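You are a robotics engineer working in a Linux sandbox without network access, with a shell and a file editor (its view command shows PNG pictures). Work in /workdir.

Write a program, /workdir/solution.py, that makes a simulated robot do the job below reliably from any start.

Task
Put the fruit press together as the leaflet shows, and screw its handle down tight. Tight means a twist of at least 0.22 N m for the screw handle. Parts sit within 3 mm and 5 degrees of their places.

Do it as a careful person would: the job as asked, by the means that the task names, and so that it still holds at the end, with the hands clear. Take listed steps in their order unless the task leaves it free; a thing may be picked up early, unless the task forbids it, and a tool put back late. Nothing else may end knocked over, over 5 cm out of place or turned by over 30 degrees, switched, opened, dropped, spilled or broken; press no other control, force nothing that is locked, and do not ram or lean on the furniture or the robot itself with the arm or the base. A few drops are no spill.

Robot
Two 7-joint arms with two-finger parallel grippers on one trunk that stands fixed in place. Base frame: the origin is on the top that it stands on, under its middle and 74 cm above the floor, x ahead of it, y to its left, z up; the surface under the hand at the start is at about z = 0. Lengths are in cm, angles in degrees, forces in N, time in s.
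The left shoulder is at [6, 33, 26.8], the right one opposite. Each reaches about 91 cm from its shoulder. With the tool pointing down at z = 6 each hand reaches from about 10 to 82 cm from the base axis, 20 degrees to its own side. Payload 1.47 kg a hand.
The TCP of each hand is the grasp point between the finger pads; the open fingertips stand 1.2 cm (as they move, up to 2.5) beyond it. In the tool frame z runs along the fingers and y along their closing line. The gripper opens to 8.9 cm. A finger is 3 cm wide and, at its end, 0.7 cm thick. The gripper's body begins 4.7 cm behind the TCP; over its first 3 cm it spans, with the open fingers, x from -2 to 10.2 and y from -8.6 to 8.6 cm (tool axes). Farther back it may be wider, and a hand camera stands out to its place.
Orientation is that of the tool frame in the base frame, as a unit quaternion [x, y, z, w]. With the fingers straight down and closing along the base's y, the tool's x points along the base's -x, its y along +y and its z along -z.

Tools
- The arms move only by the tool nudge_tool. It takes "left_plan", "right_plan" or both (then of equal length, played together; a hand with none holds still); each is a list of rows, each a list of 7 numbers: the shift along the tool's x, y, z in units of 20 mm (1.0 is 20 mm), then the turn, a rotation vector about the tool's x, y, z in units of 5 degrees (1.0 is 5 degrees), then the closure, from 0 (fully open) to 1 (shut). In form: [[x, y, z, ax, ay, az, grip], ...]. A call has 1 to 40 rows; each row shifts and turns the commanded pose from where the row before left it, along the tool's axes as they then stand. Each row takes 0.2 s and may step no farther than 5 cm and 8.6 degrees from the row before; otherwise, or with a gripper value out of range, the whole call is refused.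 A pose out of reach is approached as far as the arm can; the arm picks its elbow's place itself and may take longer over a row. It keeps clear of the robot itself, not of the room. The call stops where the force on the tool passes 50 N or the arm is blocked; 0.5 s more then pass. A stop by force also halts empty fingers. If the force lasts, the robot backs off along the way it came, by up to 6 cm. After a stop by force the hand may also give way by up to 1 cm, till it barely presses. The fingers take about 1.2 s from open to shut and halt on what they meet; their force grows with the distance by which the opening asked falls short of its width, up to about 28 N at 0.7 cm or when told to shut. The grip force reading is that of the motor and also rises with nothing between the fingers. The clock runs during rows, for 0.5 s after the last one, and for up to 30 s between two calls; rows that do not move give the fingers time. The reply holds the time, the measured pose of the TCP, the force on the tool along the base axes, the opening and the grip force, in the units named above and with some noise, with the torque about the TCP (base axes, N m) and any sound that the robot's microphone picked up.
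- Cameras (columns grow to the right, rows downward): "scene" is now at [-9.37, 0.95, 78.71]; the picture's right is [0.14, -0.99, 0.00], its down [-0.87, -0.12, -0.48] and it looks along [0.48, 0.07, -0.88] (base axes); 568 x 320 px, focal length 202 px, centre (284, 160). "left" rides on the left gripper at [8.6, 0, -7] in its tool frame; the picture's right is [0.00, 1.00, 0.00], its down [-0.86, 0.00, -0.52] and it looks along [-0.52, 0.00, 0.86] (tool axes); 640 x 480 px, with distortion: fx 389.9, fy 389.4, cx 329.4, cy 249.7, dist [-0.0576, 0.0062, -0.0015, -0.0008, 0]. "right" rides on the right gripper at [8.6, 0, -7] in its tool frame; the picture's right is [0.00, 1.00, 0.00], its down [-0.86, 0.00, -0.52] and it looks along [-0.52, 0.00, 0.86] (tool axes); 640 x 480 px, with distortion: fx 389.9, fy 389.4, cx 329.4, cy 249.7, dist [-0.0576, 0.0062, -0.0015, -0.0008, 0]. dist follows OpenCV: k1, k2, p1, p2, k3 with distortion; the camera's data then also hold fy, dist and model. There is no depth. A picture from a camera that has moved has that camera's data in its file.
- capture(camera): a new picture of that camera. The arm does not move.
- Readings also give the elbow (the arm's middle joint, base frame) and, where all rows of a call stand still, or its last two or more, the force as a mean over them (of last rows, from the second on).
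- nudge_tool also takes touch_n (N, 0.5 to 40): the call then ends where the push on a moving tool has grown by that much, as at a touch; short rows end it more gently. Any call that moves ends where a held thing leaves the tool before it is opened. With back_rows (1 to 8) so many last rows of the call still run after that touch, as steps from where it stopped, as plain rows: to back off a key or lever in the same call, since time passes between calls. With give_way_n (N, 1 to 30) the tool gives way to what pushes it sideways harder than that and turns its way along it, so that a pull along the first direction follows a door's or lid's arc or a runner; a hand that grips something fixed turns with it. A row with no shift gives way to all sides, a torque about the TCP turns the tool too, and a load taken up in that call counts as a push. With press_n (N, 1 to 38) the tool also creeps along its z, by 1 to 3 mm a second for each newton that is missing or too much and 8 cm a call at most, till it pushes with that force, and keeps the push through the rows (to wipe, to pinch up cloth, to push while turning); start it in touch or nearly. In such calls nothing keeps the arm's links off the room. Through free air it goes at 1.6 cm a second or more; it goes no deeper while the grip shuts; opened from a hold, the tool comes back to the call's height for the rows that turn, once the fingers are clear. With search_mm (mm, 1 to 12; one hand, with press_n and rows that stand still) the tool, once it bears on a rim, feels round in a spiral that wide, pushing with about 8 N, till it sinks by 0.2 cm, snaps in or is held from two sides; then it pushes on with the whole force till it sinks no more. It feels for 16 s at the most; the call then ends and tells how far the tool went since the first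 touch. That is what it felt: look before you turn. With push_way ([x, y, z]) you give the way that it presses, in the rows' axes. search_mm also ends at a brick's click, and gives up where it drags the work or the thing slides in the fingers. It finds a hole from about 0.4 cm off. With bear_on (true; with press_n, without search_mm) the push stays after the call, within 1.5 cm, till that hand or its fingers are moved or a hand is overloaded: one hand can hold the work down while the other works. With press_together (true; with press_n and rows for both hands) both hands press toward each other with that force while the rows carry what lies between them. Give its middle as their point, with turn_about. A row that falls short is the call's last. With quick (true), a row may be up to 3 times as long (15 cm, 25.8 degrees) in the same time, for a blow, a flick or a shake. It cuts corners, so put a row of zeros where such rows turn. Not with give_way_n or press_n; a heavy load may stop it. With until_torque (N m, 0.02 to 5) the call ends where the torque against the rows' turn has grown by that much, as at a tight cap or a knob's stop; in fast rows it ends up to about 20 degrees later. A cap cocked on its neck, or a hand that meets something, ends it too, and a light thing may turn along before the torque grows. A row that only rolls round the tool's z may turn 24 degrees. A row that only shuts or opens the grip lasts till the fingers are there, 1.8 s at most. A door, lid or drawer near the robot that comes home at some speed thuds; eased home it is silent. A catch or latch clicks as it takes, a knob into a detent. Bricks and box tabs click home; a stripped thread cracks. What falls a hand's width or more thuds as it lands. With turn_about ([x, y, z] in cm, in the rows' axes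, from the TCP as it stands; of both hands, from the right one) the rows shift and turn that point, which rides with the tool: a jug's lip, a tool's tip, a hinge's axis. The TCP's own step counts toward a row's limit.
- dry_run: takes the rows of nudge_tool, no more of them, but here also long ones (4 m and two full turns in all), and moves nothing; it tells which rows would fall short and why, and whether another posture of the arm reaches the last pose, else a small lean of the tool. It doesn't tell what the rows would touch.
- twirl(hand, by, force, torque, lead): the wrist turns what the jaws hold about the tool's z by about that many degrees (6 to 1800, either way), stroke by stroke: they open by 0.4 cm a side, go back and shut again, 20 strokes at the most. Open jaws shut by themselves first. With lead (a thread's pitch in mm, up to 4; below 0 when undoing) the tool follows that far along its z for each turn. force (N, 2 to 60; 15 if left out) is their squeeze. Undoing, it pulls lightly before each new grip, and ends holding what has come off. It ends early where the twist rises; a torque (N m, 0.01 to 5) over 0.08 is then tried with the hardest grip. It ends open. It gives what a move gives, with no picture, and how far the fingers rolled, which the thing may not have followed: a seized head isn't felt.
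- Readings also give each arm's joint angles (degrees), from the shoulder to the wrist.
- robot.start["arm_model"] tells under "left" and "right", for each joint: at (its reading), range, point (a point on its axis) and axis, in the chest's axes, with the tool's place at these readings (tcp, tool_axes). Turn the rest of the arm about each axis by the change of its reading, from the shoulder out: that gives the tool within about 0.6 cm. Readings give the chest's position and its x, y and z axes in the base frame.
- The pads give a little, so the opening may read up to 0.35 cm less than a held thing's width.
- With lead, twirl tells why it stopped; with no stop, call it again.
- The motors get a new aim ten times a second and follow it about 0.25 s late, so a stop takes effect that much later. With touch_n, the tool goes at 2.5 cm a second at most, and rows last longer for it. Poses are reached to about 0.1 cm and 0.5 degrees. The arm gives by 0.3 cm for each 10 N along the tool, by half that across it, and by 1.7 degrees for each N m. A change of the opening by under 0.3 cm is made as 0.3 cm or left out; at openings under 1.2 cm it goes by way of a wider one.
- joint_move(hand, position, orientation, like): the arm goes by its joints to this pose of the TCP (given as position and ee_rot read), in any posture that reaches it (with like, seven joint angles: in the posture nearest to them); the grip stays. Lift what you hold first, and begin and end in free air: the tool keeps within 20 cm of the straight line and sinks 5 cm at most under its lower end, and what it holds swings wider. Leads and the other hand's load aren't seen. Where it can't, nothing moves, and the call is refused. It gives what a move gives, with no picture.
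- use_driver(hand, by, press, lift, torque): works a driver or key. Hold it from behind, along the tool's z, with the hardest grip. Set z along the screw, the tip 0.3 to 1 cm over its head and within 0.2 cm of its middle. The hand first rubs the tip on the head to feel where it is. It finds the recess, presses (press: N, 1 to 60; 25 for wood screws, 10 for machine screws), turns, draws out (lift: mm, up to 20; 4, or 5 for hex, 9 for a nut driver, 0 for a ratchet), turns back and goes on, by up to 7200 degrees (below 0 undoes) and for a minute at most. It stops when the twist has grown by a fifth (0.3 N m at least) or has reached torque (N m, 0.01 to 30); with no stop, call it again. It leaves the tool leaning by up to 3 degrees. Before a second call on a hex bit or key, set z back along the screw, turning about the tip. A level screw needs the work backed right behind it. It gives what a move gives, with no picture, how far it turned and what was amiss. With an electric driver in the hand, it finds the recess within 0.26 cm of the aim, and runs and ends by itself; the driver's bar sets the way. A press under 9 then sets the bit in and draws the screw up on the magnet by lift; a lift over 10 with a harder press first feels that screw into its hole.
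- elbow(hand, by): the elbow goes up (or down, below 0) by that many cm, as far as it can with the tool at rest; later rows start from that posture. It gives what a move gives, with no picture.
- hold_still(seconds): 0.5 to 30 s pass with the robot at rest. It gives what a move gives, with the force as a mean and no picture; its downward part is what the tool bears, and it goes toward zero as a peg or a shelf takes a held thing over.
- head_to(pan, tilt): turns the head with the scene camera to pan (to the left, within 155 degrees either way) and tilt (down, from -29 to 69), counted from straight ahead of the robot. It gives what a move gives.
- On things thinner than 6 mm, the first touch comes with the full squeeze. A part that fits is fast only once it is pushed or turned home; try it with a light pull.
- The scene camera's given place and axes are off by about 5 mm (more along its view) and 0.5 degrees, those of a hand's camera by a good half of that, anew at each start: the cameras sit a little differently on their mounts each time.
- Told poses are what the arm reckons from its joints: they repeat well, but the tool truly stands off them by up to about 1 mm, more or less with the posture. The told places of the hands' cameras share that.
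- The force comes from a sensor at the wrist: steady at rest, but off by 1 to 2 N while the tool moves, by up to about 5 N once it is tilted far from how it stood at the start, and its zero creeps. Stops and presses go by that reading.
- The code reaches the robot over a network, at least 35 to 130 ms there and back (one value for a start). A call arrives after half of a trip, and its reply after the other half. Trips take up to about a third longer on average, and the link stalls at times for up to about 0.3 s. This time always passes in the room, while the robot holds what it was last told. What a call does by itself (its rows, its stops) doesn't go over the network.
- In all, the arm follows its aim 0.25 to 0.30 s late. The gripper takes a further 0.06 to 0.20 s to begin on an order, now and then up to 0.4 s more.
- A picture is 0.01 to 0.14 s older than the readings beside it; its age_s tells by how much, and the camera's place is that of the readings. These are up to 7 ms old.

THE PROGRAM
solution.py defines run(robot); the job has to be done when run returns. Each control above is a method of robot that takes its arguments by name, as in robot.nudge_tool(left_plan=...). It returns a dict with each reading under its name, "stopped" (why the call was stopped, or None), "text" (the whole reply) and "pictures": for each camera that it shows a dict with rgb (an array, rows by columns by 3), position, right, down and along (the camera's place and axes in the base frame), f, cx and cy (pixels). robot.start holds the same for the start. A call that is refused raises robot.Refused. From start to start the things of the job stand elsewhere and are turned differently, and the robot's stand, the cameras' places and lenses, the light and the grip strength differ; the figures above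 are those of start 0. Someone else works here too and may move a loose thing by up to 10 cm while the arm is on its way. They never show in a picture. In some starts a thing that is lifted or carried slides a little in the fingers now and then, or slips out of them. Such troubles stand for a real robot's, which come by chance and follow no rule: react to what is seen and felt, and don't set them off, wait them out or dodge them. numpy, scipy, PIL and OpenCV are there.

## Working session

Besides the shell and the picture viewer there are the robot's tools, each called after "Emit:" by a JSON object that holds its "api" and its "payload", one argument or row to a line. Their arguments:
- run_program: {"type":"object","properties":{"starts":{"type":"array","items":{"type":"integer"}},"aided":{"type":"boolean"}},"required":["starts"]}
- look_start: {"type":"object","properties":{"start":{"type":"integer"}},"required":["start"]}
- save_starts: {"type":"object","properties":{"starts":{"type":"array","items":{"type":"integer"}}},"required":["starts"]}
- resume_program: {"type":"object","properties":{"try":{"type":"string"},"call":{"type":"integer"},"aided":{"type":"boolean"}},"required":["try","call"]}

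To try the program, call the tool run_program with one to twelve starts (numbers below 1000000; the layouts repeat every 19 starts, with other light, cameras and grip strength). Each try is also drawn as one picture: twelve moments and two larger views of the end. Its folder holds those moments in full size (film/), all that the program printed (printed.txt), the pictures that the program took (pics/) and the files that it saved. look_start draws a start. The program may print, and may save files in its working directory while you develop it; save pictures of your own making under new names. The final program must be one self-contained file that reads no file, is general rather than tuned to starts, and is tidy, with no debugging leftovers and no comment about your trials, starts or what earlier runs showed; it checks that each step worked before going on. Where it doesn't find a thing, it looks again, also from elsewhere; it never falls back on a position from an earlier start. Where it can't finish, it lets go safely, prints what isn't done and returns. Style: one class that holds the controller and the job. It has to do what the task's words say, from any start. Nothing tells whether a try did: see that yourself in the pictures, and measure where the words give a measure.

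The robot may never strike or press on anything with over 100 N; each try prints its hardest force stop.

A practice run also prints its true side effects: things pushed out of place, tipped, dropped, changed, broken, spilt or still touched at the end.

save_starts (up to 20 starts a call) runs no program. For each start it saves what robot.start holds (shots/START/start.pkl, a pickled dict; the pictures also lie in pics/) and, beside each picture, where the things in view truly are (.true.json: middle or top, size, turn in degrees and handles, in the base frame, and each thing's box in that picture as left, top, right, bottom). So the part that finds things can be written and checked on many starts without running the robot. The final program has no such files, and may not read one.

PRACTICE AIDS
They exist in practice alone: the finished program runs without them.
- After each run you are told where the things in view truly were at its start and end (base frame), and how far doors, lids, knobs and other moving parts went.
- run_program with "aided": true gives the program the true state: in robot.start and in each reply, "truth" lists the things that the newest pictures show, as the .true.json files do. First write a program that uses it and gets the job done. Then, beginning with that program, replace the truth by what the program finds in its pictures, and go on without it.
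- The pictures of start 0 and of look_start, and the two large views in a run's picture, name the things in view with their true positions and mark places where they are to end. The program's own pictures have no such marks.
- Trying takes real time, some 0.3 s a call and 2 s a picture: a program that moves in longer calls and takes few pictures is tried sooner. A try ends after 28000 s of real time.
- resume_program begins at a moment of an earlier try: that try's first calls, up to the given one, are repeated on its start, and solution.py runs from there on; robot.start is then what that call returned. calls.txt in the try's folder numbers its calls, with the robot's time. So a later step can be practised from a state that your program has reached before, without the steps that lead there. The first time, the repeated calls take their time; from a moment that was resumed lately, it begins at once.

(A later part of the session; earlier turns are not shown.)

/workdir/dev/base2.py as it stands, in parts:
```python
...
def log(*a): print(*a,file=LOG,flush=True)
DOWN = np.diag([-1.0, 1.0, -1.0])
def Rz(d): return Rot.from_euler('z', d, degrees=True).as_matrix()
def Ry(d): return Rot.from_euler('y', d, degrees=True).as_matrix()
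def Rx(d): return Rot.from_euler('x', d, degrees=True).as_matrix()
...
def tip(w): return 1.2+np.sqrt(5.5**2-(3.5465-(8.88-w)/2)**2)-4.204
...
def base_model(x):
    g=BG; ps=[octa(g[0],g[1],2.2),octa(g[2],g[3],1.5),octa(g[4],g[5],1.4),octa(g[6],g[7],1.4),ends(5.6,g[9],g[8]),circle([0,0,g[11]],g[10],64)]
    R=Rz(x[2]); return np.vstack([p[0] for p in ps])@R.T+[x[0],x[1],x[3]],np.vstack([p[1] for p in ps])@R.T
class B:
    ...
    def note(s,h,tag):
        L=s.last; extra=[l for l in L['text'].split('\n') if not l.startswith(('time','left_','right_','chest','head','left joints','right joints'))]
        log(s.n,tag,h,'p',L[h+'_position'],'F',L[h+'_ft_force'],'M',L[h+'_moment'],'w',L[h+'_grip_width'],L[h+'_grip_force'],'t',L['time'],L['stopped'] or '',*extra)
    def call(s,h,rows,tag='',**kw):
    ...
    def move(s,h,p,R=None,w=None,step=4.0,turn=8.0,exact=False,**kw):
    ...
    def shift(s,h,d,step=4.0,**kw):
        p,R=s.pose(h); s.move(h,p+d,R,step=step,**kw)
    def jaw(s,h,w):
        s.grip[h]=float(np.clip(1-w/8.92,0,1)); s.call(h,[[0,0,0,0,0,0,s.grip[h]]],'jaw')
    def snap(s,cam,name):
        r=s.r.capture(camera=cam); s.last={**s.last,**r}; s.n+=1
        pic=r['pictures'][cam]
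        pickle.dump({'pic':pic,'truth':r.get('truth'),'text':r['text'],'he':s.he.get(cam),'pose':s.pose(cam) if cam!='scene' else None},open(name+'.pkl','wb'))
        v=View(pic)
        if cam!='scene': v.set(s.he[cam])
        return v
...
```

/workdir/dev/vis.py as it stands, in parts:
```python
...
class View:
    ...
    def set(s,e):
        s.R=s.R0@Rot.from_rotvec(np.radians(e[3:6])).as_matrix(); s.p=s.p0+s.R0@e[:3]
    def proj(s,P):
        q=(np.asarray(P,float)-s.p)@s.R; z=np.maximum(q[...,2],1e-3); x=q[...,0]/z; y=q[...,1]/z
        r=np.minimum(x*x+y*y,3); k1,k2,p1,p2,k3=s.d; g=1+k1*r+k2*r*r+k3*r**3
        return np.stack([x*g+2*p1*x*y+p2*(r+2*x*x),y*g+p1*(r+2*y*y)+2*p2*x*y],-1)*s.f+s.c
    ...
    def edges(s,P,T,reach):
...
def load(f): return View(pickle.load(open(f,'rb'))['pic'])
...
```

```bash
cd /workdir; d=$(ls -d runs/* | tail -1); head -62 $d/log.txt | cut -c1-400; echo ...; tail -n +63 $d/log.txt | grep -E "move 3.5|search" | cut -c1-400
```

```text
1 move 17.864 0.16 right p [29.94, -38.01, 27.98] F [-0.3, 0.3, 0.1] M [-0.04, -0.06, 0.0] w 8.87 0.1 t 1.7 
2 move 19.826 15.12 left p [32.32, -4.09, 21.58] F [0.0, 0.3, 0.3] M [-0.04, -0.01, 0.0] w 8.87 0.0 t 4.1 
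4 move 7.703 64.58 left p [29.31, -11.16, 20.93] F [-0.3, 0.2, -0.1] M [-0.03, -0.05, -0.01] w 8.87 0.1 t 6.6 
6 move 7.622 64.46 left p [33.7, -5.14, 21.49] F [0.1, 0.1, 0.3] M [-0.01, 0.01, -0.02] w 8.87 0.1 t 9.8 
8 move 6.410 62.95 left p [40.04, -4.16, 20.97] F [-0.4, 0.2, 0.1] M [-0.02, -0.07, 0.0] w 8.87 0.2 t 12.3 
calib left [ 0.271 -0.169 -0.018  0.231  0.008  0.624 33.382 -4.249  0.835  0.085] 0.21825584156724398 truth [33.299 -4.169  4.5  ] 2.0
10 move 24.678 90.00 left p [30.84, 18.78, 21.95] F [-0.1, -0.1, -0.1] M [0.03, -0.01, 0.0] w 5.0 0.1 t 16.1 
11 move 9.950 0.18 left p [30.86, 18.68, 12.03] F [-0.1, 0.2, 0.5] M [-0.03, -0.02, 0.0] w 5.0 0.0 t 17.5 
13 move 7.843 0.11 left p [30.75, 18.66, 4.18] F [0.0, 0.2, 0.0] M [-0.01, -0.01, 0.0] w 5.0 0.1 t 18.5 
14 move 0.064 0.16 left p [30.86, 18.65, 4.2] F [0.2, -0.1, 0.4] M [0.01, 0.02, 0.01] w 5.0 0.0 t 19.3 
15 move 0.079 0.47 left p [30.75, 18.75, 4.18] F [0.1, 0.1, 0.4] M [0.0, 0.01, -0.01] w 5.0 0.1 t 20.1 
16 move 0.071 0.36 left p [30.83, 18.7, 4.18] F [0.2, 0.2, 0.0] M [-0.03, 0.03, 0.0] w 5.0 0.0 t 20.9 
18 jaw left p [30.83, 18.7, 4.18] F [-0.5, 0.3, 1.0] M [-0.08, 0.16, -0.01] w 2.39 27.8 t 22.6 
20 move 18.000 0.00 left p [30.87, 18.83, 22.16] F [0.1, 0.0, -1.7] M [0.01, 0.0, 0.0] w 2.39 27.6 t 25.0 
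22 move 23.283 0.26 left p [33.41, -4.26, 20.55] F [0.0, -0.1, -1.7] M [0.01, 0.0, -0.01] w 2.39 27.6 t 27.7 
23 move 0.165 0.16 left p [33.31, -4.37, 20.32] F [0.1, 0.1, -1.9] M [-0.01, 0.01, 0.0] w 2.39 27.9 t 29.2 
24 move 0.156 0.16 left p [33.39, -4.19, 20.41] F [-0.1, 0.1, -1.6] M [-0.01, -0.01, 0.0] w 2.39 27.7 t 30.0 
25 move 0.064 0.16 left p [33.39, -4.24, 20.34] F [-0.1, 0.2, -1.5] M [-0.03, -0.01, 0.0] w 2.39 28.1 t 30.8 
27 move 10.000 0.00 left p [33.35, -4.23, 11.65] F [-0.9, 1.4, 0.6] M [-0.06, -0.05, 0.0] w 2.39 28.0 t 35.4 stopped in row 10 (left hand): the force on the tool changed by as much as was asked; the commanded pose now lies on the row's line, as far along as the tool got stopped in row 10 (left hand): the force on the tool changed by as much as was asked; the commanded pose now lies on the row's li
29 move 0.200 0.00 left p [33.37, -4.22, 11.79] F [0.1, 0.1, -1.6] M [0.0, 0.02, 0.0] w 2.39 28.3 t 36.2 
30 jaw left p [33.37, -4.27, 11.84] F [0.1, -0.2, -0.1] M [0.03, 0.01, 0.0] w 3.96 0.2 t 37.8 
31 move 10.000 0.00 left p [33.41, -4.23, 21.86] F [0.1, 0.0, -0.3] M [0.01, 0.02, 0.0] w 3.96 0.1 t 39.0 
33 move 21.821 1.49 left p [41.69, 15.78, 23.98] F [0.2, -0.2, -0.1] M [0.01, 0.03, 0.0] w 2.95 0.1 t 40.9 
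35 move 12.880 0.16 left p [41.85, 15.87, 11.07] F [0.1, 0.0, 0.4] M [0.0, 0.01, 0.01] w 2.95 0.0 t 42.4 
36 move 0.091 0.29 left p [41.85, 15.76, 11.06] F [-0.1, 0.1, 0.1] M [-0.01, -0.02, 0.0] w 2.95 0.0 t 43.2 
37 move 0.075 0.12 left p [41.74, 15.72, 11.18] F [-0.1, 0.3, -0.1] M [-0.04, -0.02, 0.0] w 2.95 0.0 t 44.0 
38 move 0.128 0.57 left p [41.85, 15.86, 11.05] F [0.0, 0.1, 0.1] M [-0.01, 0.0, 0.01] w 2.95 0.1 t 44.8 
39 jaw left p [41.85, 15.86, 11.05] F [0.1, 0.1, -0.1] M [-0.01, -0.01, 0.0] w 1.01 27.9 t 46.1 
40 move 17.000 0.00 left p [41.82, 15.95, 28.02] F [0.2, 0.0, -0.9] M [0.0, 0.04, -0.01] w 1.01 27.6 t 47.7 
42 move 27.118 90.14 left p [33.54, -9.88, 28.11] F [0.0, 0.3, -0.2] M [-0.05, 0.0, 0.0] w 1.01 28.3 t 51.0 
43 move 12.660 0.37 left p [33.55, -9.79, 15.54] F [0.2, 0.3, 0.0] M [-0.05, 0.03, 0.0] w 1.01 28.4 t 52.4 
44 move 0.138 0.23 left p [33.4, -9.92, 15.4] F [0.1, 0.0, 0.2] M [-0.01, 0.01, 0.0] w 1.01 28.2 t 53.3 
45 move 0.108 0.59 left p [33.54, -9.76, 15.49] F [-0.2, 0.2, -0.2] M [-0.03, -0.03, 0.0] w 1.01 28.1 t 54.1 
46 move 0.123 0.20 left p [33.44, -9.9, 15.45] F [-0.1, 0.0, -0.1] M [0.01, -0.02, 0.0] w 1.01 28.2 t 54.9 
48 move 3.500 0.00 left p [33.48, -9.89, 12.84] F [0.5, 0.1, 0.9] M [0.03, -0.05, 0.0] w 1.01 27.7 t 57.0 stopped in row 7 (left hand): the force on the tool changed by as much as was asked; the commanded pose now lies on the row's line, as far along as the tool got stopped in row 7 (left hand): the force on the tool changed by as much as was asked; the commanded pose now lies on the row's line, a
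49 jaw left p [33.39, -9.89, 12.86] F [0.3, -0.2, 0.0] M [0.02, 0.04, 0.0] w 1.8 0.0 t 58.0 
50 move 11.140 0.00 left p [33.37, -9.86, 23.94] F [-0.1, 0.1, -0.1] M [-0.01, 0.0, 0.01] w 1.8 0.1 t 59.2 
51 move 33.318 89.97 left p [41.79, 22.4, 23.91] F [-0.1, -0.2, -0.1] M [0.02, 0.0, 0.0] w 3.01 0.0 t 62.2 
52 move 12.810 0.16 left p [41.7, 22.43, 11.16] F [0.4, -0.3, 0.5] M [0.04, 0.06, 0.01] w 3.01 0.1 t 63.6 
53 move 0.067 0.26 left p [41.68, 22.4, 11.11] F [-0.1, 0.0, 0.0] M [0.01, -0.01, 0.0] w 3.01 0.0 t 64.4 
54 move 0.022 0.26 left p [41.67, 22.37, 11.01] F [-0.2, 0.0, 0.3] M [0.01, -0.02, 0.0] w 3.01 0.1 t 65.2 
55 move 0.099 0.28 left p [41.79, 22.39, 11.17] F [-0.1, 0.4, 0.5] M [-0.05, -0.01, 0.0] w 3.01 0.1 t 66.0 
56 jaw left p [41.67, 22.38, 11.12] F [0.1, 0.0, 0.1] M [0.01, 0.02, -0.01] w 1.01 27.9 t 67.3 
57 move 17.000 0.00 left p [41.74, 22.33, 28.16] F [0.2, 0.0, -0.4] M [0.0, 0.03, 0.0] w 1.01 28.0 t 68.9 
59 move 32.961 44.94 left p [29.69, -8.22, 28.13] F [-0.1, 0.4, -0.3] M [-0.03, -0.01, 0.01] w 1.01 28.2 t 72.2 
60 move 12.682 0.28 left p [29.49, -8.34, 15.47] F [-0.2, -0.1, -0.1] M [0.02, -0.03, 0.01] w 1.01 28.0 t 74.4 
61 move 0.077 0.28 left p [29.46, -8.26, 15.45] F [0.0, -0.2, -0.1] M [0.03, 0.0, -0.01] w 1.01 27.6 t 75.2 
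62 move 0.021 0.47 left p [29.48, -8.24, 15.42] F [-0.1, 0.2, -0.2] M [-0.03, -0.01, 0.0] w 1.01 27.9 t 76.0 
63 move 0.040 0.58 left p [29.5, -8.29, 15.41] F [0.4, 0.3, -0.1] M [-0.03, 0.06, 0.0] w 1.01 27.8 t 76.7 
65 move 3.500 0.00 left p [29.53, -8.35, 12.94] F [-0.2, 0.2, 0.9] M [0.03, 0.0, 0.0] w 1.01 27.3 t 78.8 stopped in row 7 (left hand): the force on the tool changed by as much as was asked; the commanded pose now lies on the row's line, as far along as the tool got stopped in row 7 (left hand): the force on the tool changed by as much as was asked; the commanded pose now lies on the row's line, as
66 jaw left p [29.53, -8.35, 12.93] F [0.0, 0.0, 0.3] M [0.0, -0.01, 0.0] w 1.8 0.0 t 80.4 
67 move 11.070 0.00 left p [29.45, -8.25, 23.94] F [-0.3, 0.5, -0.1] M [-0.06, -0.03, 0.01] w 1.8 0.0 t 81.6 
68 move 39.181 44.70 left p [41.66, 29.04, 24.08] F [0.1, 0.4, 0.2] M [-0.03, 0.0, 0.01] w 3.01 0.2 t 84.2 
69 move 12.980 0.22 left p [41.59, 28.94, 11.08] F [0.0, -0.1, 0.2] M [0.02, 0.01, 0.0] w 3.01 0.0 t 85.6 
70 move 0.064 0.16 left p [41.59, 28.93, 11.13] F [-0.1, 0.0, 0.1] M [0.01, -0.02, 0.01] w 3.01 0.1 t 86.3 
71 move 0.077 0.28 left p [41.68, 29.03, 11.11] F [0.1, -0.3, 0.0] M [0.05, 0.02, 0.0] w 3.01 0.0 t 87.2 
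72 move 0.086 0.28 left p [41.59, 29.01, 11.11] F [-0.1, -0.1, 0.2] M [0.01, -0.02, 0.0] w 3.01 0.0 t 87.9 
73 jaw left p [41.59, 29.01, 11.1] F [-0.1, 0.1, 0.2] M [-0.01, -0.03, 0.0] w 1.01 27.0 t 89.3 
74 move 17.000 0.00 left p [41.57, 28.94, 28.03] F [-0.2, -0.2, -0.1] M [0.04, -0.03, 0.0] w 1.01 28.1 t 91.7 
75 move 37.324 45.63 left p [37.28, -8.3, 27.96] F [0.4, 0.0, 0.0] M [0.0, 0.04, -0.01] w 1.01 27.9 t 94.3 
76 move 12.511 0.26 left p [37.42, -8.0, 15.42] F [-0.1, -0.2, -0.1] M [0.03, -0.02, 0.01] w 1.01 28.0 t 95.7 
77 move 0.155 0.30 left p [37.37, -8.1, 15.39] F [0.1, -0.2, -0.4] M [0.04, 0.01, 0.0] w 1.01 28.0 t 96.5 
...
81 move 3.500 0.00 left p [37.43, -8.23, 12.91] F [-0.2, 0.4, 0.4] M [0.03, 0.0, 0.01] w 1.01 27.8 t 100.3 stopped in row 7 (left hand): the force on the tool changed by as much as was asked; the commanded pose now lies on the row's line, as far along as the tool got stopped in row 7 (left hand): the force on the tool changed by as much as was asked; the commanded pose now lies on the row's line, 
97 move 3.500 0.00 left p [27.75, -4.4, 14.77] F [0.1, 0.5, 0.2] M [0.04, 0.05, 0.01] w 1.01 28.0 t 122.0 stopped in row 3 (left hand): the force on the tool changed by as much as was asked; the commanded pose now lies on the row's line, as far along as the tool got stopped in row 3 (left hand): the force on the tool changed by as much as was asked; the commanded pose now lies on the row's line, a
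98 search left p [27.74, -4.37, 12.88] F [0.2, 0.4, 0.2] M [-0.02, 0.0, 0.0] w 1.01 27.9 t 125.2 stopped in row 3 (left hand): it sank and bears again, or is held from two sides; the commanded pose is now the measured one the left tool went since the first touch: [-0.07, 0.07, -1.89] stopped in row 3 (left hand): it sank and bears again, or is held from two sides; the commanded pose is now the mea
114 move 3.500 0.00 left p [39.03, -4.17, 14.7] F [0.2, 0.6, 0.0] M [0.04, 0.06, 0.0] w 1.01 28.2 t 143.3 stopped in row 3 (left hand): the force on the tool changed by as much as was asked; the commanded pose now lies on the row's line, as far along as the tool got stopped in row 3 (left hand): the force on the tool changed by as much as was asked; the commanded pose now lies on the row's line, a
115 search left p [39.03, -4.05, 12.79] F [-0.8, 0.9, 6.4] M [0.07, -0.03, 0.01] w 1.01 28.1 t 161.5  the left tool went since the first touch: [0.0, 0.14, -0.08]
131 move 3.500 0.00 left p [29.41, -0.49, 14.81] F [-0.4, -0.2, 0.4] M [-0.02, 0.01, -0.01] w 1.01 27.9 t 183.5 stopped in row 3 (left hand): the force on the tool changed by as much as was asked; the commanded pose now lies on the row's line, as far along as the tool got stopped in row 3 (left hand): the force on the tool changed by as much as was asked; the commanded pose now lies on the row's l
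132 search left p [29.33, -0.58, 12.85] F [-0.3, 0.2, 0.7] M [0.05, 0.02, 0.03] w 1.01 28.1 t 186.4 stopped in row 3 (left hand): it sank and bears again, or is held from two sides; the commanded pose is now the measured one the left tool went since the first touch: [-0.05, -0.08, -1.87] stopped in row 3 (left hand): it sank and bears again, or is held from two sides; the commanded pose is now the
148 move 3.500 0.00 left p [37.17, -0.17, 14.73] F [-0.9, 0.4, 1.3] M [0.11, 0.05, 0.01] w 1.01 28.2 t 205.4 stopped in row 3 (left hand): the force on the tool changed by as much as was asked; the commanded pose now lies on the row's line, as far along as the tool got stopped in row 3 (left hand): the force on the tool changed by as much as was asked; the commanded pose now lies on the row's line
149 search left p [37.21, -0.11, 12.84] F [-1.3, -1.9, 8.1] M [-0.21, 0.01, -0.03] w 1.01 27.9 t 223.6  the left tool went since the first touch: [-0.02, 0.11, -0.05]
165 move 3.500 0.00 left p [33.3, 1.32, 13.79] F [0.0, 0.0, 1.0] M [0.07, 0.03, 0.06] w 1.01 27.9 t 246.5 stopped in row 5 (left hand): the force on the tool changed by as much as was asked; the commanded pose now lies on the row's line, as far along as the tool got stopped in row 5 (left hand): the force on the tool changed by as much as was asked; the commanded pose now lies on the row's line, a
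```

```bash
cd /workdir/runs/004_start3; python3 -c "
import cv2,numpy as np
ims=[cv2.imread(f'{i}.png') for i in 'disc0 disc3 disc4 st_a st_b0 st_c0 st_c5 st_c7 staves'.split()]
cv2.imwrite('/tmp/p1.png',cv2.resize(np.vstack([np.hstack(ims[0:3]),np.hstack(ims[3:6]),np.hstack(ims[6:9])]),None,fx=.85,fy=.85,interpolation=cv2.INTER_AREA))
"
cat > /tmp/t.py <<'EOF'
import os; os.chdir('/tmp')
exec(open('/workdir/dev/vis.py').read()); exec(open('/workdir/dev/base2.py').read())
V=[load(f'/workdir/runs/004_start3/calleft{i}.pkl') for i in range(4)]
x=np.r_[np.zeros(6),33.3,-4.17,2,0]
for reach in [8,8,6,6,5,5,4,4,3,3,3,2,2,2]:
    P,T=base_model(x[6:]); M=[]
    for v in V:
        v.set(x[:6]); M.append(v.edges(P,T,reach))
    def res(x):
        P,_=base_model(x[6:]); r=[]
        for v,(m,n,ok,_) in zip(V,M):
            v.set(x[:6]); r.append(((v.proj(P)-m)*n).sum(1)[ok])
        return np.concatenate(r+[x[:3]/.3,x[3:6]/.3,[x[9]/.05]])
    o=least_squares(res,x,loss='cauchy',f_scale=reach/4); x=o.x
    print(x,np.median(np.abs(o.fun)))
for v,(m,n,ok,_) in zip(V,M):
    v.set(x[:6])
    o=least_squares(lambda d:((v.proj(base_model(x[6:]+d)[0])-m)*n).sum(1)[ok],np.zeros(4),loss='cauchy',f_scale=.5); print(o.x,v.pic['age_s'])
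EOF
python3 /tmp/t.py
```

```text
[ 0.167 -0.321  0.016 -0.077  0.191  0.051 33.379 -4.242  1.513  0.042] 0.5272201417063466
[ 0.22  -0.187 -0.002  0.203  0.108  0.473 33.383 -4.252  1.025  0.083] 0.2806794777894531
[ 0.234 -0.157 -0.009  0.261  0.081  0.532 33.38  -4.253  0.957  0.081] 0.2798917201424326
[ 0.239 -0.15  -0.01   0.276  0.072  0.531 33.38  -4.254  0.953  0.081] 0.28476198076805487
[ 0.248 -0.147 -0.014  0.279  0.054  0.564 33.38  -4.253  0.91   0.083] 0.2667914758623799
[ 0.247 -0.151 -0.014  0.27   0.056  0.56  33.38  -4.253  0.916  0.083] 0.26656072751589527
[ 0.256 -0.158 -0.016  0.254  0.038  0.581 33.38  -4.252  0.886  0.084] 0.24373459476012344
[ 0.253 -0.159 -0.016  0.252  0.046  0.576 33.38  -4.252  0.894  0.084] 0.24212266628024184
[ 0.26  -0.16  -0.017  0.247  0.029  0.603 33.381 -4.25   0.865  0.085] 0.22974994580756708
[ 0.261 -0.162 -0.017  0.245  0.026  0.609 33.381 -4.25   0.86   0.085] 0.22831545204245118
[ 0.263 -0.161 -0.017  0.245  0.023  0.609 33.381 -4.25   0.858  0.086] 0.23435367770049959
[ 0.268 -0.168 -0.018  0.232  0.015  0.613 33.382 -4.249  0.848  0.085] 0.21838429611267254
[ 0.272 -0.17  -0.019  0.227  0.006  0.626 33.382 -4.249  0.833  0.086] 0.21593482897158484
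[ 0.271 -0.168 -0.018  0.231  0.008  0.622 33.382 -4.249  0.839  0.085] 0.21580832803840516
[ 0.006  0.011  0.001 -0.01 ] 0.09
[-0.018 -0.058 -0.091  0.065] 0.104
[ 0.002 -0.007  0.034  0.001] 0.112
[-0.038  0.006 -0.007 -0.042] 0.086[ WARN:0@0.008] global loadsave.cpp:275 findDecoder imread_('disc0.png'): can't open/read file: check file path/integrity
[ WARN:0@0.008] global loadsave.cpp:275 findDecoder imread_('disc3.png'): can't open/read file: check file path/integrity
[ WARN:0@0.008] global loadsave.cpp:275 findDecoder imread_('disc4.png'): can't open/read file: check file path/integrity
[ WARN:0@0.008] global loadsave.cpp:275 findDecoder imread_('st_a.png'): can't open/read file: check file path/integrity
[ WARN:0@0.008] global loadsave.cpp:275 findDecoder imread_('st_b0.png'): can't open/read file: check file path/integrity
[ WARN:0@0.008] global loadsave.cpp:275 findDecoder imread_('st_c0.png'): can't open/read file: check file path/integrity
[ WARN:0@0.008] global loadsave.cpp:275 findDecoder imread_('st_c5.png'): can't open/read file: check file path/integrity
[ WARN:0@0.008] global loadsave.cpp:275 findDecoder imread_('st_c7.png'): can't open/read file: check file path/integrity
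[ WARN:0@0.008] global loadsave.cpp:275 findDecoder imread_('staves.png'): can't open/read file: check file path/integrity
Traceback (most recent call last):
  File "<string>", line 4, in <module>
    cv2.imwrite('/tmp/p1.png',cv2.resize(np.vstack([np.hstack(ims[0:3]),np.hstack(ims[3:6]),np.hstack(ims[6:9])]),None,fx=.85,fy=.85,interpolation=cv2.INTER_AREA))
                              ~~~~~~~~~~^^^^^^^^^^^^^^^^^^^^^^^^^^^^^^^^^^^^^^^^^^^^^^^^^^^^^^^^^^^^^^^^^^^^^^^^^^^^^^^^^^^^^^^^^^^^^^^^^^^^^^^^^^^^^^^^^^^^^^^^^^
cv2.error: OpenCV(4.12.0) :-1: error: (-5:Bad argument) in function 'resize'
> Overload resolution failed:
>  - src data type = object is not supported
>  - Expected Ptr<cv::UMat> for argument 'src'
```

View /tmp/p1.png

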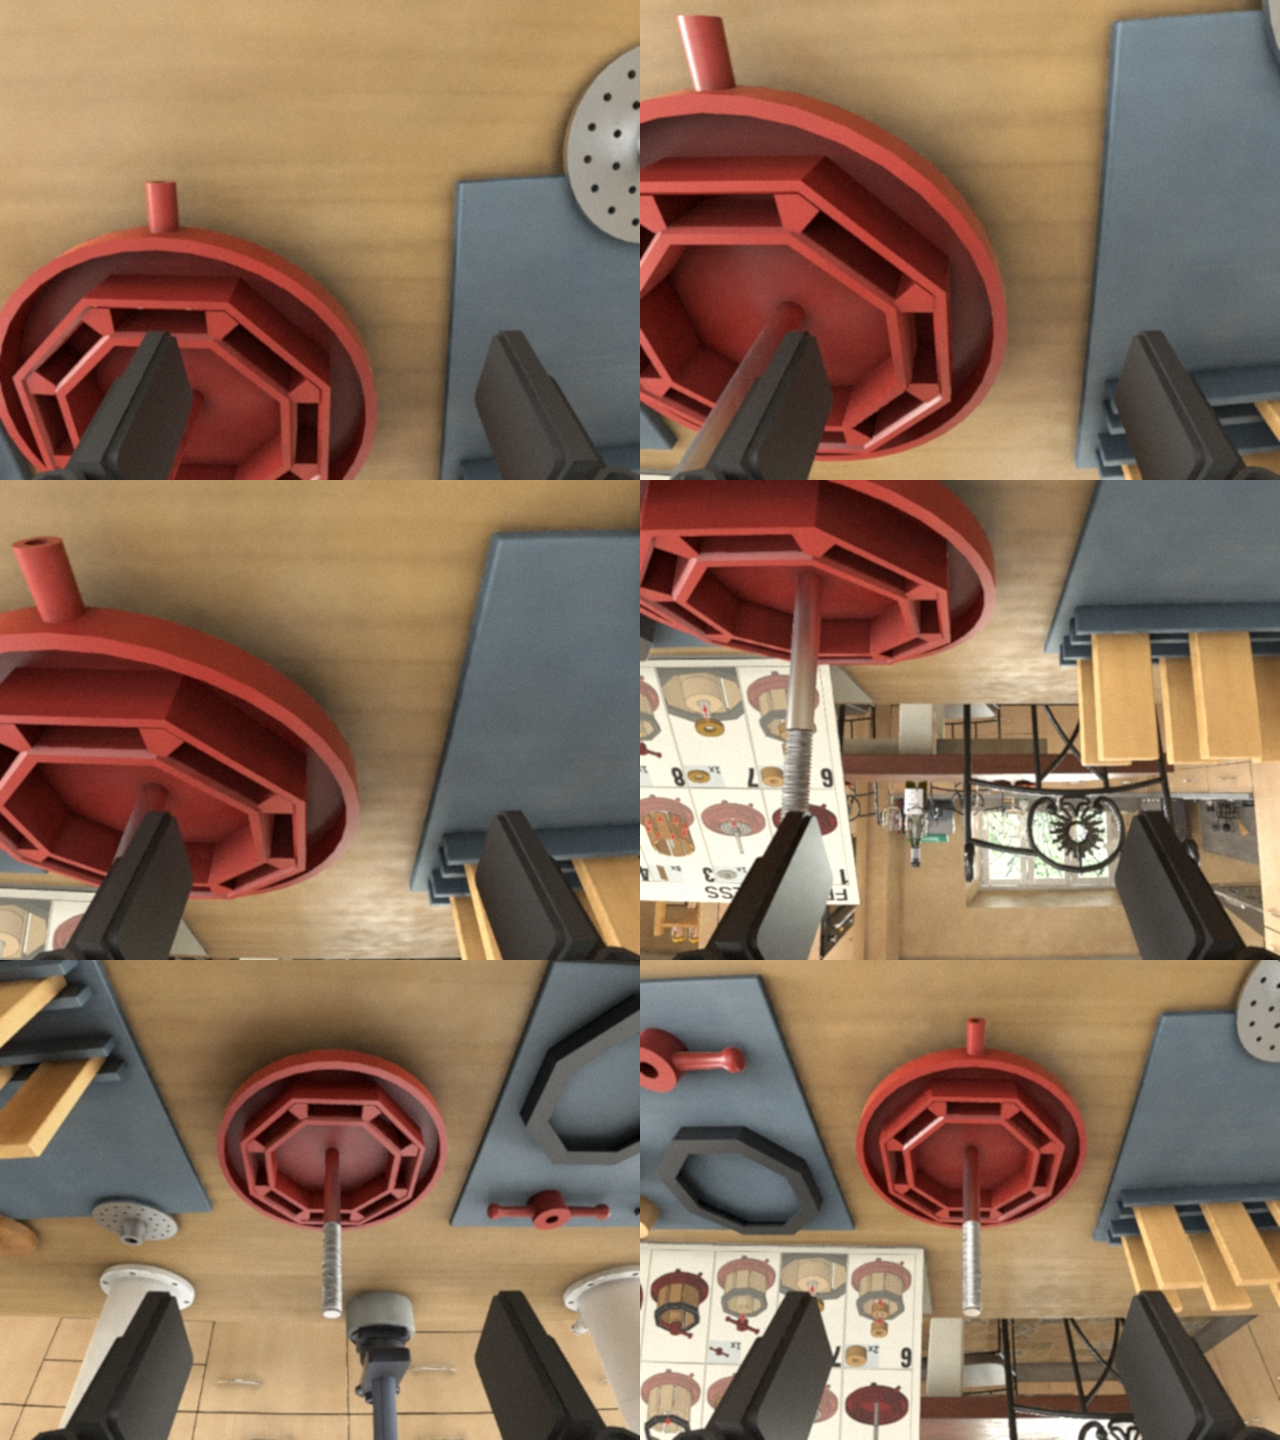

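```bash
cd /workdir; cat > dev/mont.py <<'EOF'
import sys,cv2,numpy as np,pickle,os
d=sys.argv[1]; cols=int(sys.argv[2]); sc=float(sys.argv[3]); ims=[]
for n in sys.argv[4:]:
    f=os.path.join(d,n)
    im=cv2.imread(f) if f.endswith('.png') else pickle.load(open(f+'.pkl','rb'))['pic']['rgb'][...,::-1].copy()
    im=cv2.resize(im,(int(640*sc),int(640*sc*im.shape[0]/im.shape[1])),interpolation=cv2.INTER_AREA)
    im=cv2.copyMakeBorder(im,0,max(0,int(480*sc)-im.shape[0]),0,0,0)[:int(480*sc)]
    cv2.putText(im,n[-22:],(4,14),0,0.5,(0,255,255),1); ims.append(im)
while len(ims)%cols: ims.append(ims[0]*0)
cv2.imwrite('/tmp/m.png',np.vstack([np.hstack(ims[i:i+cols]) for i in range(0,len(ims),cols)]))
EOF
python3 dev/mont.py runs/004_start3 3 0.8 disc0 disc3 disc4 st_a st_b0 st_c0 st_c5 st_c7 staves
```

```text
(no output)
```

View /tmp/m.png

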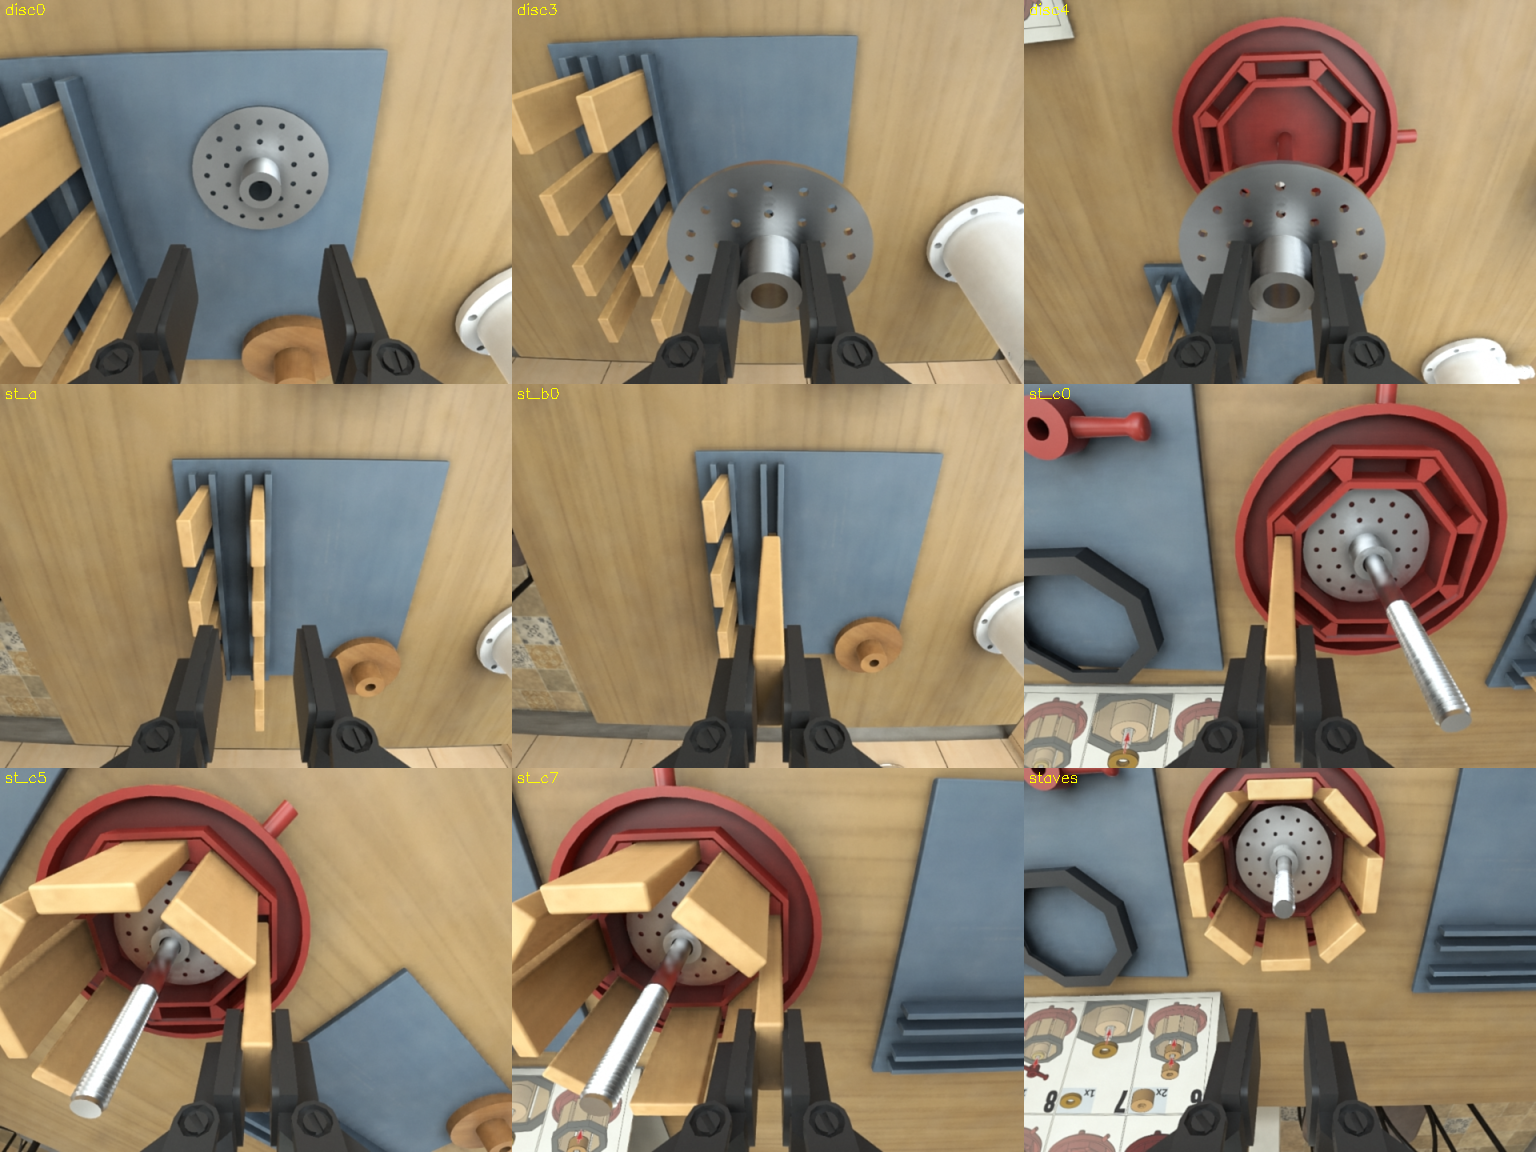

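```bash
cd /workdir; python3 - <<'EOF'
s=open('dev/base2.py').read()
s=s.replace("extra=[l for l in L['text'].split('\\n') if not l.startswith(('time','left_','right_','chest','head','left joints','right joints'))]","extra=[l[:110] for l in L['text'].split('\\n') if not l.startswith(('time','left_','right_','chest','head','left joints','right joints'))]").replace("L['stopped'] or '',","")
open('dev/base2.py','w').write(s)
EOF
cat > dev/e4.py <<'EOF'
def run(robot):
    b=B(robot); L,Rt='left','right'
    c=np.array([33.38,-4.22,0])
    for k in range(8):
        b.last=robot.hold_still(seconds=0.5); log(b.last['left_position'],b.last['left_ee_rot'],b.last['right_position'],b.last['right_ee_rot'])
    hp=np.array([41.3,-27.3,0]); R=Rz(3-90)@DOWN
    b.move(Rt,hp+[0,0,16],Rz(3)@DOWN); b.snap(Rt,'hoop0')
    g=hp+Rz(3)@[-5.85,0,0]
    b.move(Rt,g+12*Z,R,w=3.5); b.snap(Rt,'hoop1')
    zt=2.5-1.0+tip(1.5)
    b.move(Rt,g+zt*Z,R); b.jaw(Rt,0); b.snap(Rt,'hoop2')
    b.shift(Rt,24*Z); b.snap(Rt,'hoop3')
    Rl=Rz(90)@Ry(75)@DOWN
    b.move(L,np.array([30,22,25.]),DOWN)
    b.move(Rt,c+Rz(2)@[-5.85,0,0]+(zt+17)*Z,Rz(2-90)@DOWN)
    b.move(L,np.array([33,16,13.]),Rz(-30)@Rx(0)@DOWN) if False else None
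    b.shift(Rt,-4.7*Z); b.snap(Rt,'hoop4')
    b.shift(Rt,-3*Z,step=.5,touch_n=5); b.snap(Rt,'hoop5')
    b.jaw(Rt,2.6); b.shift(Rt,10*Z); b.snap(Rt,'hoop6')
    b.move(Rt,np.array([30,-35,25.]),DOWN)
    d=np.array([27.5,37.3,0]); R=Rz(90)@DOWN
    b.move(L,d+14*Z,R,w=6); b.snap(L,'plate0')
    z=4.8-1.5+tip(3.4)
    b.move(L,d+z*Z,R); b.jaw(L,0); b.shift(L,18*Z); b.snap(L,'plate1')
    b.move(L,c+(16.3+0.7+z-0.8)*Z,R); b.snap(L,'plate2')
    b.shift(L,-11*Z,step=1,touch_n=5); b.snap(L,'plate3')
    b.shift(L,0.2*Z); b.jaw(L,4.6); b.shift(L,12*Z); b.snap(L,'plate4')
    b.move(L,np.array([30,30,25.]),DOWN)
    for nm,d,top,bot,w,depth in [('sp1',[43.1,-38,0],3.4,.8,4.8,1.5),('sp2',[34.8,-38,0],3.4,.8,4.8,1.5),('wa',[26.1,-37.5,0],2.2,1.6,3.8,.55)]:
        d=np.array(d); R=DOWN
        b.move(Rt,d+14*Z,R,w=w+2); b.snap(Rt,nm+'0')
        z=top-depth+tip(w)
        b.move(Rt,d+z*Z,R); b.jaw(Rt,0); b.shift(Rt,18*Z); b.snap(Rt,nm+'1')
        b.move(Rt,c+(16.3+0.7+z-bot)*Z,R); b.snap(Rt,nm+'2')
        b.shift(Rt,-11*Z,step=1,touch_n=5); b.snap(Rt,nm+'3')
        b.shift(Rt,0.1*Z); b.jaw(Rt,w+0.8); b.shift(Rt,10*Z); b.snap(Rt,nm+'4')
    d=np.array([26.1,-24,0]); R=Rz(-90)@DOWN
    b.move(Rt,d+14*Z,R,w=5.4); b.snap(Rt,'ha0')
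    z=3.2-1.8+tip(3.4)
    b.move(Rt,d+z*Z,R); b.jaw(Rt,0); b.shift(Rt,18*Z); b.snap(Rt,'ha1')
    b.move(Rt,c+(16.3+0.7+z-.8)*Z,Rz(20)@DOWN); b.snap(Rt,'ha2')
    b.shift(Rt,-4*Z,step=.5,touch_n=5); b.snap(Rt,'ha3')
EOF
cat dev/vis.py dev/base2.py dev/e4.py > solution.py; tail -2 runs/004_start3/calls.txt
```

```text
170 252.8 s nudge_tool
171 252.9 s capture
```

Emit:
{"api": "resume_program", "payload": {
  "try": "004_start3",
  "call": 171,
  "aided": true
}}

```text
start 3: the program ran to its end; ended at 367 s after 94 calls; force stops 0; side effects: fp handle is still touched; picture: runs/005_start3/film.png
truly, at the start (base frame, cm): fruit press base middle [32.4, -4.2, 8.2], turned -88.0 degrees; basket stave middle [41.4, 35.6, 5.8], turned -89.0 degrees; basket stave middle [41.6, 29.0, 5.8], turned -89.0 degrees; basket stave middle [41.7, 22.4, 5.8], turned -89.0 degrees; basket stave middle [41.8, 15.8, 5.8], turned -89.0 degrees; basket stave middle [46.4, 35.7, 5.8], turned -89.0 degrees; basket stave middle [46.5, 29.1, 5.8], turned -89.0 degrees; basket stave middle [46.7, 22.5, 5.8], turned -89.0 degrees; basket stave middle [46.8, 15.9, 5.8], turned -89.0 degrees; basket hoop middle [41.3, -27.3, 1.7], turned -87.0 degrees; sieve disc middle [30.8, 18.7, 2.0], turned -89.0 degrees; pressing plate middle [27.7, 37.3, 2.8], turned 145.0 degrees; spacer block middle [43.1, -38.0, 2.1], turned -90.0 degrees; spacer block middle [34.8, -38.0, 2.1], turned -90.0 degrees; thrust washer middle [26.1, -37.5, 1.9], turned -90.0 degrees; screw handle middle [26.1, -24.0, 2.0], turned -90.0 degrees
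truly, at the end (base frame, cm): fruit press base middle [32.5, -4.2, 8.2], turned -88.0 degrees; basket stave middle [27.8, -4.4, 7.6], turned -88.0 degrees; basket stave middle [37.5, -8.0, 7.6], turned -133.0 degrees; basket stave middle [29.6, -8.3, 7.6], turned -43.0 degrees; basket stave middle [33.6, -9.8, 7.6], turned -178.0 degrees; basket stave middle [33.2, 1.4, 7.6], turned -178.0 degrees; basket stave middle [37.2, -0.1, 7.6], turned -43.0 degrees; basket stave middle [29.3, -0.4, 7.6], turned -133.0 degrees; basket stave middle [39.0, -4.0, 7.6], turned -88.0 degrees; basket hoop middle [33.6, -4.2, 12.1], turned -88.0 degrees; pressing plate middle [33.5, -4.2, 7.0], turned 147.0 degrees; spacer block middle [33.4, -4.3, 10.3], turned -90.0 degrees; spacer block middle [33.3, -4.2, 12.9], turned -86.0 degrees; thrust washer middle [33.4, -4.2, 14.5], turned -90.0 degrees; screw handle middle [33.4, -4.2, 17.0], turned 20.0 degrees; stave rack middle [36.5, 25.6, 1.3], turned -89.0 degrees
```

```bash
cd /workdir; d=$(ls -d runs/* | tail -1); cat $d/log.txt | cut -c1-200; python3 dev/mont.py $d 3 0.8 hoop3 hoop5 hoop6 plate1 plate3 sp13 wa1 wa3 ha3
```

```text
[30.01, 38.12, 27.72] [0.001, 1.0, -0.003, 0.003] [30.0, -37.98, 28.05] [-0.001, 1.0, 0.001, 0.0]
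[30.01, 38.12, 27.73] [0.001, 1.0, -0.003, 0.003] [30.0, -37.98, 28.05] [-0.001, 1.0, 0.001, 0.0]
[30.01, 38.12, 27.73] [0.001, 1.0, -0.003, 0.003] [30.0, -37.98, 28.05] [-0.001, 1.0, 0.001, 0.0]
[30.01, 38.12, 27.73] [0.001, 1.0, -0.003, 0.003] [30.0, -37.98, 28.05] [-0.001, 1.0, 0.001, 0.0]
[30.01, 38.12, 27.73] [0.001, 1.0, -0.003, 0.003] [30.0, -37.98, 28.05] [-0.001, 1.0, 0.001, 0.0]
[30.01, 38.12, 27.73] [0.001, 1.0, -0.003, 0.003] [30.0, -37.98, 28.05] [-0.001, 1.0, 0.001, 0.0]
[30.01, 38.12, 27.73] [0.001, 1.0, -0.003, 0.003] [30.0, -37.98, 28.05] [-0.001, 1.0, 0.001, 0.0]
[30.01, 38.12, 27.73] [0.001, 1.0, -0.003, 0.003] [30.0, -37.98, 28.05] [-0.001, 1.0, 0.001, 0.0]
1 move 19.671 2.89 right p [41.31, -27.38, 16.05] F [-0.1, 0.9, 0.0] M [-0.12, -0.03, 0.0] w 8.87 0.0 t 263.0
3 move 7.120 89.98 right p [35.44, -27.51, 11.92] F [-0.1, 0.5, 0.0] M [-0.07, 0.0, 0.0] w 3.53 0.0 t 266.1
5 move 7.926 0.33 right p [35.49, -27.58, 3.97] F [0.1, 0.9, -0.3] M [-0.11, 0.02, -0.02] w 3.53 0.0 t 267.2
6 jaw right p [35.54, -27.62, 4.01] F [0.3, 0.6, -0.3] M [-0.03, -0.02, 0.04] w 1.44 27.9 t 268.8
8 move 24.000 0.00 right p [35.39, -27.51, 28.01] F [-0.2, 0.5, -2.5] M [-0.07, 0.09, 0.01] w 1.44 27.8 t 270.6
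10 move 16.360 0.50 left p [29.89, 21.96, 25.02] F [0.1, 0.0, 0.3] M [0.01, 0.01, 0.01] w 8.87 0.1 t 272.3
11 move 25.399 1.11 right p [27.53, -4.44, 20.94] F [-0.4, 0.3, -2.3] M [-0.04, 0.05, 0.0] w 1.44 28.1 t 274.5
12 move 4.700 0.00 right p [27.62, -4.49, 16.22] F [-0.1, 0.6, -2.2] M [-0.09, 0.1, 0.0] w 1.44 27.7 t 275.5
14 move 3.000 0.00 right p [27.65, -4.43, 14.81] F [-0.3, 0.1, -2.0] M [-0.04, 0.1, 0.0] w 1.44 27.8 t 277.1 stopped in row 5 (right hand): the force on the tool changed by as much as was asked; the c
16 jaw right p [27.65, -4.42, 14.81] F [-0.2, 0.5, -0.1] M [-0.06, -0.04, 0.0] w 2.59 0.2 t 278.2
17 move 10.000 0.00 right p [27.59, -4.5, 24.82] F [-0.2, 0.5, -0.2] M [-0.06, -0.04, -0.01] w 2.59 0.0 t 279.4
19 move 30.596 88.06 right p [30.04, -35.05, 24.96] F [-0.2, 0.6, -0.3] M [-0.07, -0.01, 0.0] w 2.59 0.0 t 282.4
20 move 19.039 90.00 left p [27.52, 37.33, 13.94] F [-0.3, -0.5, 0.2] M [0.08, -0.04, 0.02] w 5.99 0.1 t 285.4
22 move 8.204 0.40 left p [27.46, 37.32, 5.78] F [-0.5, 0.1, 0.8] M [0.0, -0.06, 0.01] w 5.99 0.1 t 286.7
23 jaw left p [27.47, 37.32, 5.79] F [-0.2, -0.3, 1.1] M [-0.06, -0.03, 0.01] w 3.53 27.7 t 288.3
24 move 18.000 0.00 left p [27.48, 37.36, 23.78] F [0.2, -0.1, -0.4] M [0.02, 0.03, 0.01] w 3.53 27.4 t 289.9
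26 move 42.037 0.30 left p [33.42, -4.15, 21.86] F [0.1, 0.1, -0.7] M [-0.01, 0.02, 0.01] w 3.53 27.9 t 293.5
28 move 11.000 0.00 left p [33.42, -4.18, 11.65] F [-1.2, 1.0, 1.5] M [-0.09, -0.01, 0.02] w 3.53 28.4 t 298.7 stopped in row 11 (left hand): the force on the tool changed by as much as was asked; the
30 move 0.200 0.00 left p [33.41, -4.19, 11.76] F [-2.4, -0.9, -1.0] M [0.01, -0.02, 0.02] w 3.53 27.4 t 299.6
31 jaw left p [33.43, -4.27, 11.86] F [0.0, -0.3, 0.3] M [0.05, 0.02, 0.01] w 4.55 0.1 t 301.5
32 move 12.000 0.00 left p [33.5, -4.21, 23.89] F [-0.1, -0.1, 0.0] M [0.02, 0.0, 0.01] w 4.55 0.0 t 302.7
34 move 34.406 89.84 left p [29.8, 29.99, 24.87] F [0.3, -0.7, 0.3] M [0.12, 0.05, 0.01] w 4.55 0.1 t 305.8
35 move 17.354 0.26 right p [43.11, -38.01, 13.96] F [-0.6, 0.5, -0.2] M [-0.06, -0.1, -0.01] w 6.77 0.1 t 307.4
37 move 9.774 0.41 right p [43.18, -37.97, 4.15] F [-0.1, 0.7, -0.6] M [-0.1, -0.02, 0.0] w 6.77 0.1 t 308.7
38 jaw right p [43.15, -37.95, 4.17] F [-0.1, 0.7, -0.1] M [-0.06, -0.03, -0.01] w 4.81 26.8 t 310.6
39 move 18.000 0.00 right p [43.12, -37.82, 22.25] F [-0.2, 0.5, -0.2] M [-0.07, -0.02, -0.01] w 4.81 27.5 t 312.2
41 move 35.033 0.50 right p [33.47, -4.37, 20.3] F [0.2, 0.4, -0.5] M [-0.06, 0.02, -0.01] w 4.81 27.4 t 314.6
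43 move 11.000 0.00 right p [33.44, -4.26, 12.37] F [-0.6, 3.0, 0.4] M [0.0, 0.01, -0.01] w 4.81 27.1 t 318.9 stopped in row 9 (right hand): the force on the tool changed by as much as was asked; the 
45 move 0.100 0.00 right p [33.43, -4.25, 12.41] F [0.5, 4.7, -1.8] M [0.05, 0.02, -0.01] w 4.81 27.4 t 319.8
46 jaw right p [33.43, -4.26, 12.37] F [0.3, 0.4, 0.1] M [-0.05, 0.04, -0.01] w 5.6 0.2 t 321.2
47 move 10.000 0.00 right p [33.41, -4.29, 22.41] F [-0.1, 0.7, -0.3] M [-0.09, -0.02, 0.0] w 5.6 0.0 t 322.4
49 move 34.771 0.28 right p [34.97, -37.9, 14.11] F [0.0, 0.7, -0.5] M [-0.09, -0.01, 0.0] w 6.8 0.1 t 325.6
51 move 9.926 0.34 right p [34.71, -37.95, 4.15] F [0.0, 0.4, -0.2] M [-0.05, -0.01, 0.0] w 6.8 0.0 t 327.1
52 jaw right p [34.73, -37.98, 4.17] F [0.1, 1.7, 2.4] M [-0.08, 0.05, -0.02] w 4.81 27.7 t 329.8
53 move 18.000 0.00 right p [34.76, -37.97, 22.06] F [0.4, 0.5, -0.2] M [-0.08, 0.04, -0.01] w 4.81 27.4 t 331.4
55 move 33.820 0.34 right p [33.43, -4.25, 20.41] F [-0.1, 0.5, -0.6] M [-0.06, -0.02, -0.01] w 4.81 27.6 t 334.1
57 move 11.000 0.00 right p [33.46, -4.25, 19.44] F [-0.6, 1.0, -0.3] M [-0.04, 0.0, 0.0] w 4.81 27.3 t 335.6 stopped in row 2 (right hand): the force on the tool changed by as much as was asked; the 
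59 move 0.100 0.00 right p [33.46, -4.26, 19.55] F [-0.1, 0.4, -0.6] M [-0.05, -0.02, 0.0] w 4.81 27.1 t 336.4
60 jaw right p [33.46, -4.25, 19.55] F [0.0, 0.5, -0.3] M [-0.06, -0.01, 0.0] w 5.6 0.0 t 338.0
61 move 10.000 0.00 right p [33.38, -4.2, 29.54] F [-0.1, 0.0, -0.4] M [0.02, -0.01, 0.0] w 5.6 0.1 t 339.1
63 move 37.462 0.16 right p [26.07, -37.49, 14.05] F [0.2, 0.1, 0.0] M [0.01, 0.03, -0.01] w 5.89 0.0 t 341.8
65 move 9.997 0.34 right p [26.04, -37.55, 4.12] F [0.4, 0.6, -0.2] M [-0.07, 0.06, 0.0] w 5.89 0.1 t 343.1
66 jaw right p [26.05, -37.54, 4.14] F [0.1, 0.2, 0.2] M [-0.03, 0.04, -0.01] w 3.8 28.3 t 344.5
67 move 18.000 0.00 right p [26.09, -37.49, 22.13] F [0.5, 0.0, -0.7] M [-0.01, 0.06, -0.01] w 3.8 28.2 t 346.1
69 move 34.164 0.50 right p [33.33, -4.13, 19.43] F [-0.1, 0.5, -0.9] M [-0.05, -0.03, 0.0] w 3.8 28.0 t 348.8
71 move 11.000 0.00 right p [33.41, -4.18, 16.72] F [-0.1, 0.4, 0.5] M [-0.02, 0.01, -0.01] w 3.8 28.4 t 350.9 stopped in row 4 (right hand): the force on the tool changed by as much as was asked; the
73 move 0.100 0.00 right p [33.29, -4.18, 16.85] F [0.4, 0.4, -0.7] M [-0.05, 0.05, -0.01] w 3.8 28.0 t 351.8
74 jaw right p [33.3, -4.18, 16.85] F [0.3, 0.5, -0.2] M [-0.05, 0.04, -0.01] w 4.61 0.1 t 353.3
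75 move 10.000 0.00 right p [33.27, -4.19, 26.81] F [0.4, 0.5, -0.2] M [-0.06, 0.05, 0.0] w 4.61 0.0 t 354.5
77 move 24.656 90.46 right p [26.04, -23.96, 14.1] F [0.1, 0.6, -0.2] M [-0.09, 0.01, -0.01] w 5.4 0.1 t 357.6
79 move 10.264 0.54 right p [26.08, -24.12, 3.77] F [0.5, 0.5, -0.7] M [-0.05, 0.07, 0.0] w 5.4 0.0 t 358.9
80 jaw right p [26.12, -24.11, 3.79] F [0.9, 0.2, 0.0] M [-0.09, 0.02, 0.01] w 3.4 27.5 t 360.4
81 move 18.000 0.00 right p [25.92, -24.17, 21.76] F [0.1, 0.4, -2.7] M [-0.07, 0.03, 0.0] w 3.4 27.7 t 361.9
83 move 21.369 109.68 right p [33.55, -4.18, 20.23] F [0.1, 0.5, -2.4] M [-0.07, -0.02, 0.0] w 3.4 27.2 t 365.4
85 move 4.000 0.00 right p [33.49, -4.1, 18.83] F [1.0, 4.0, -4.0] M [-0.16, -0.02, 0.01] w 3.4 28.0 t 367.0 stopped in row 5 (right hand): the force on the tool changed by as much as was asked; the c
```

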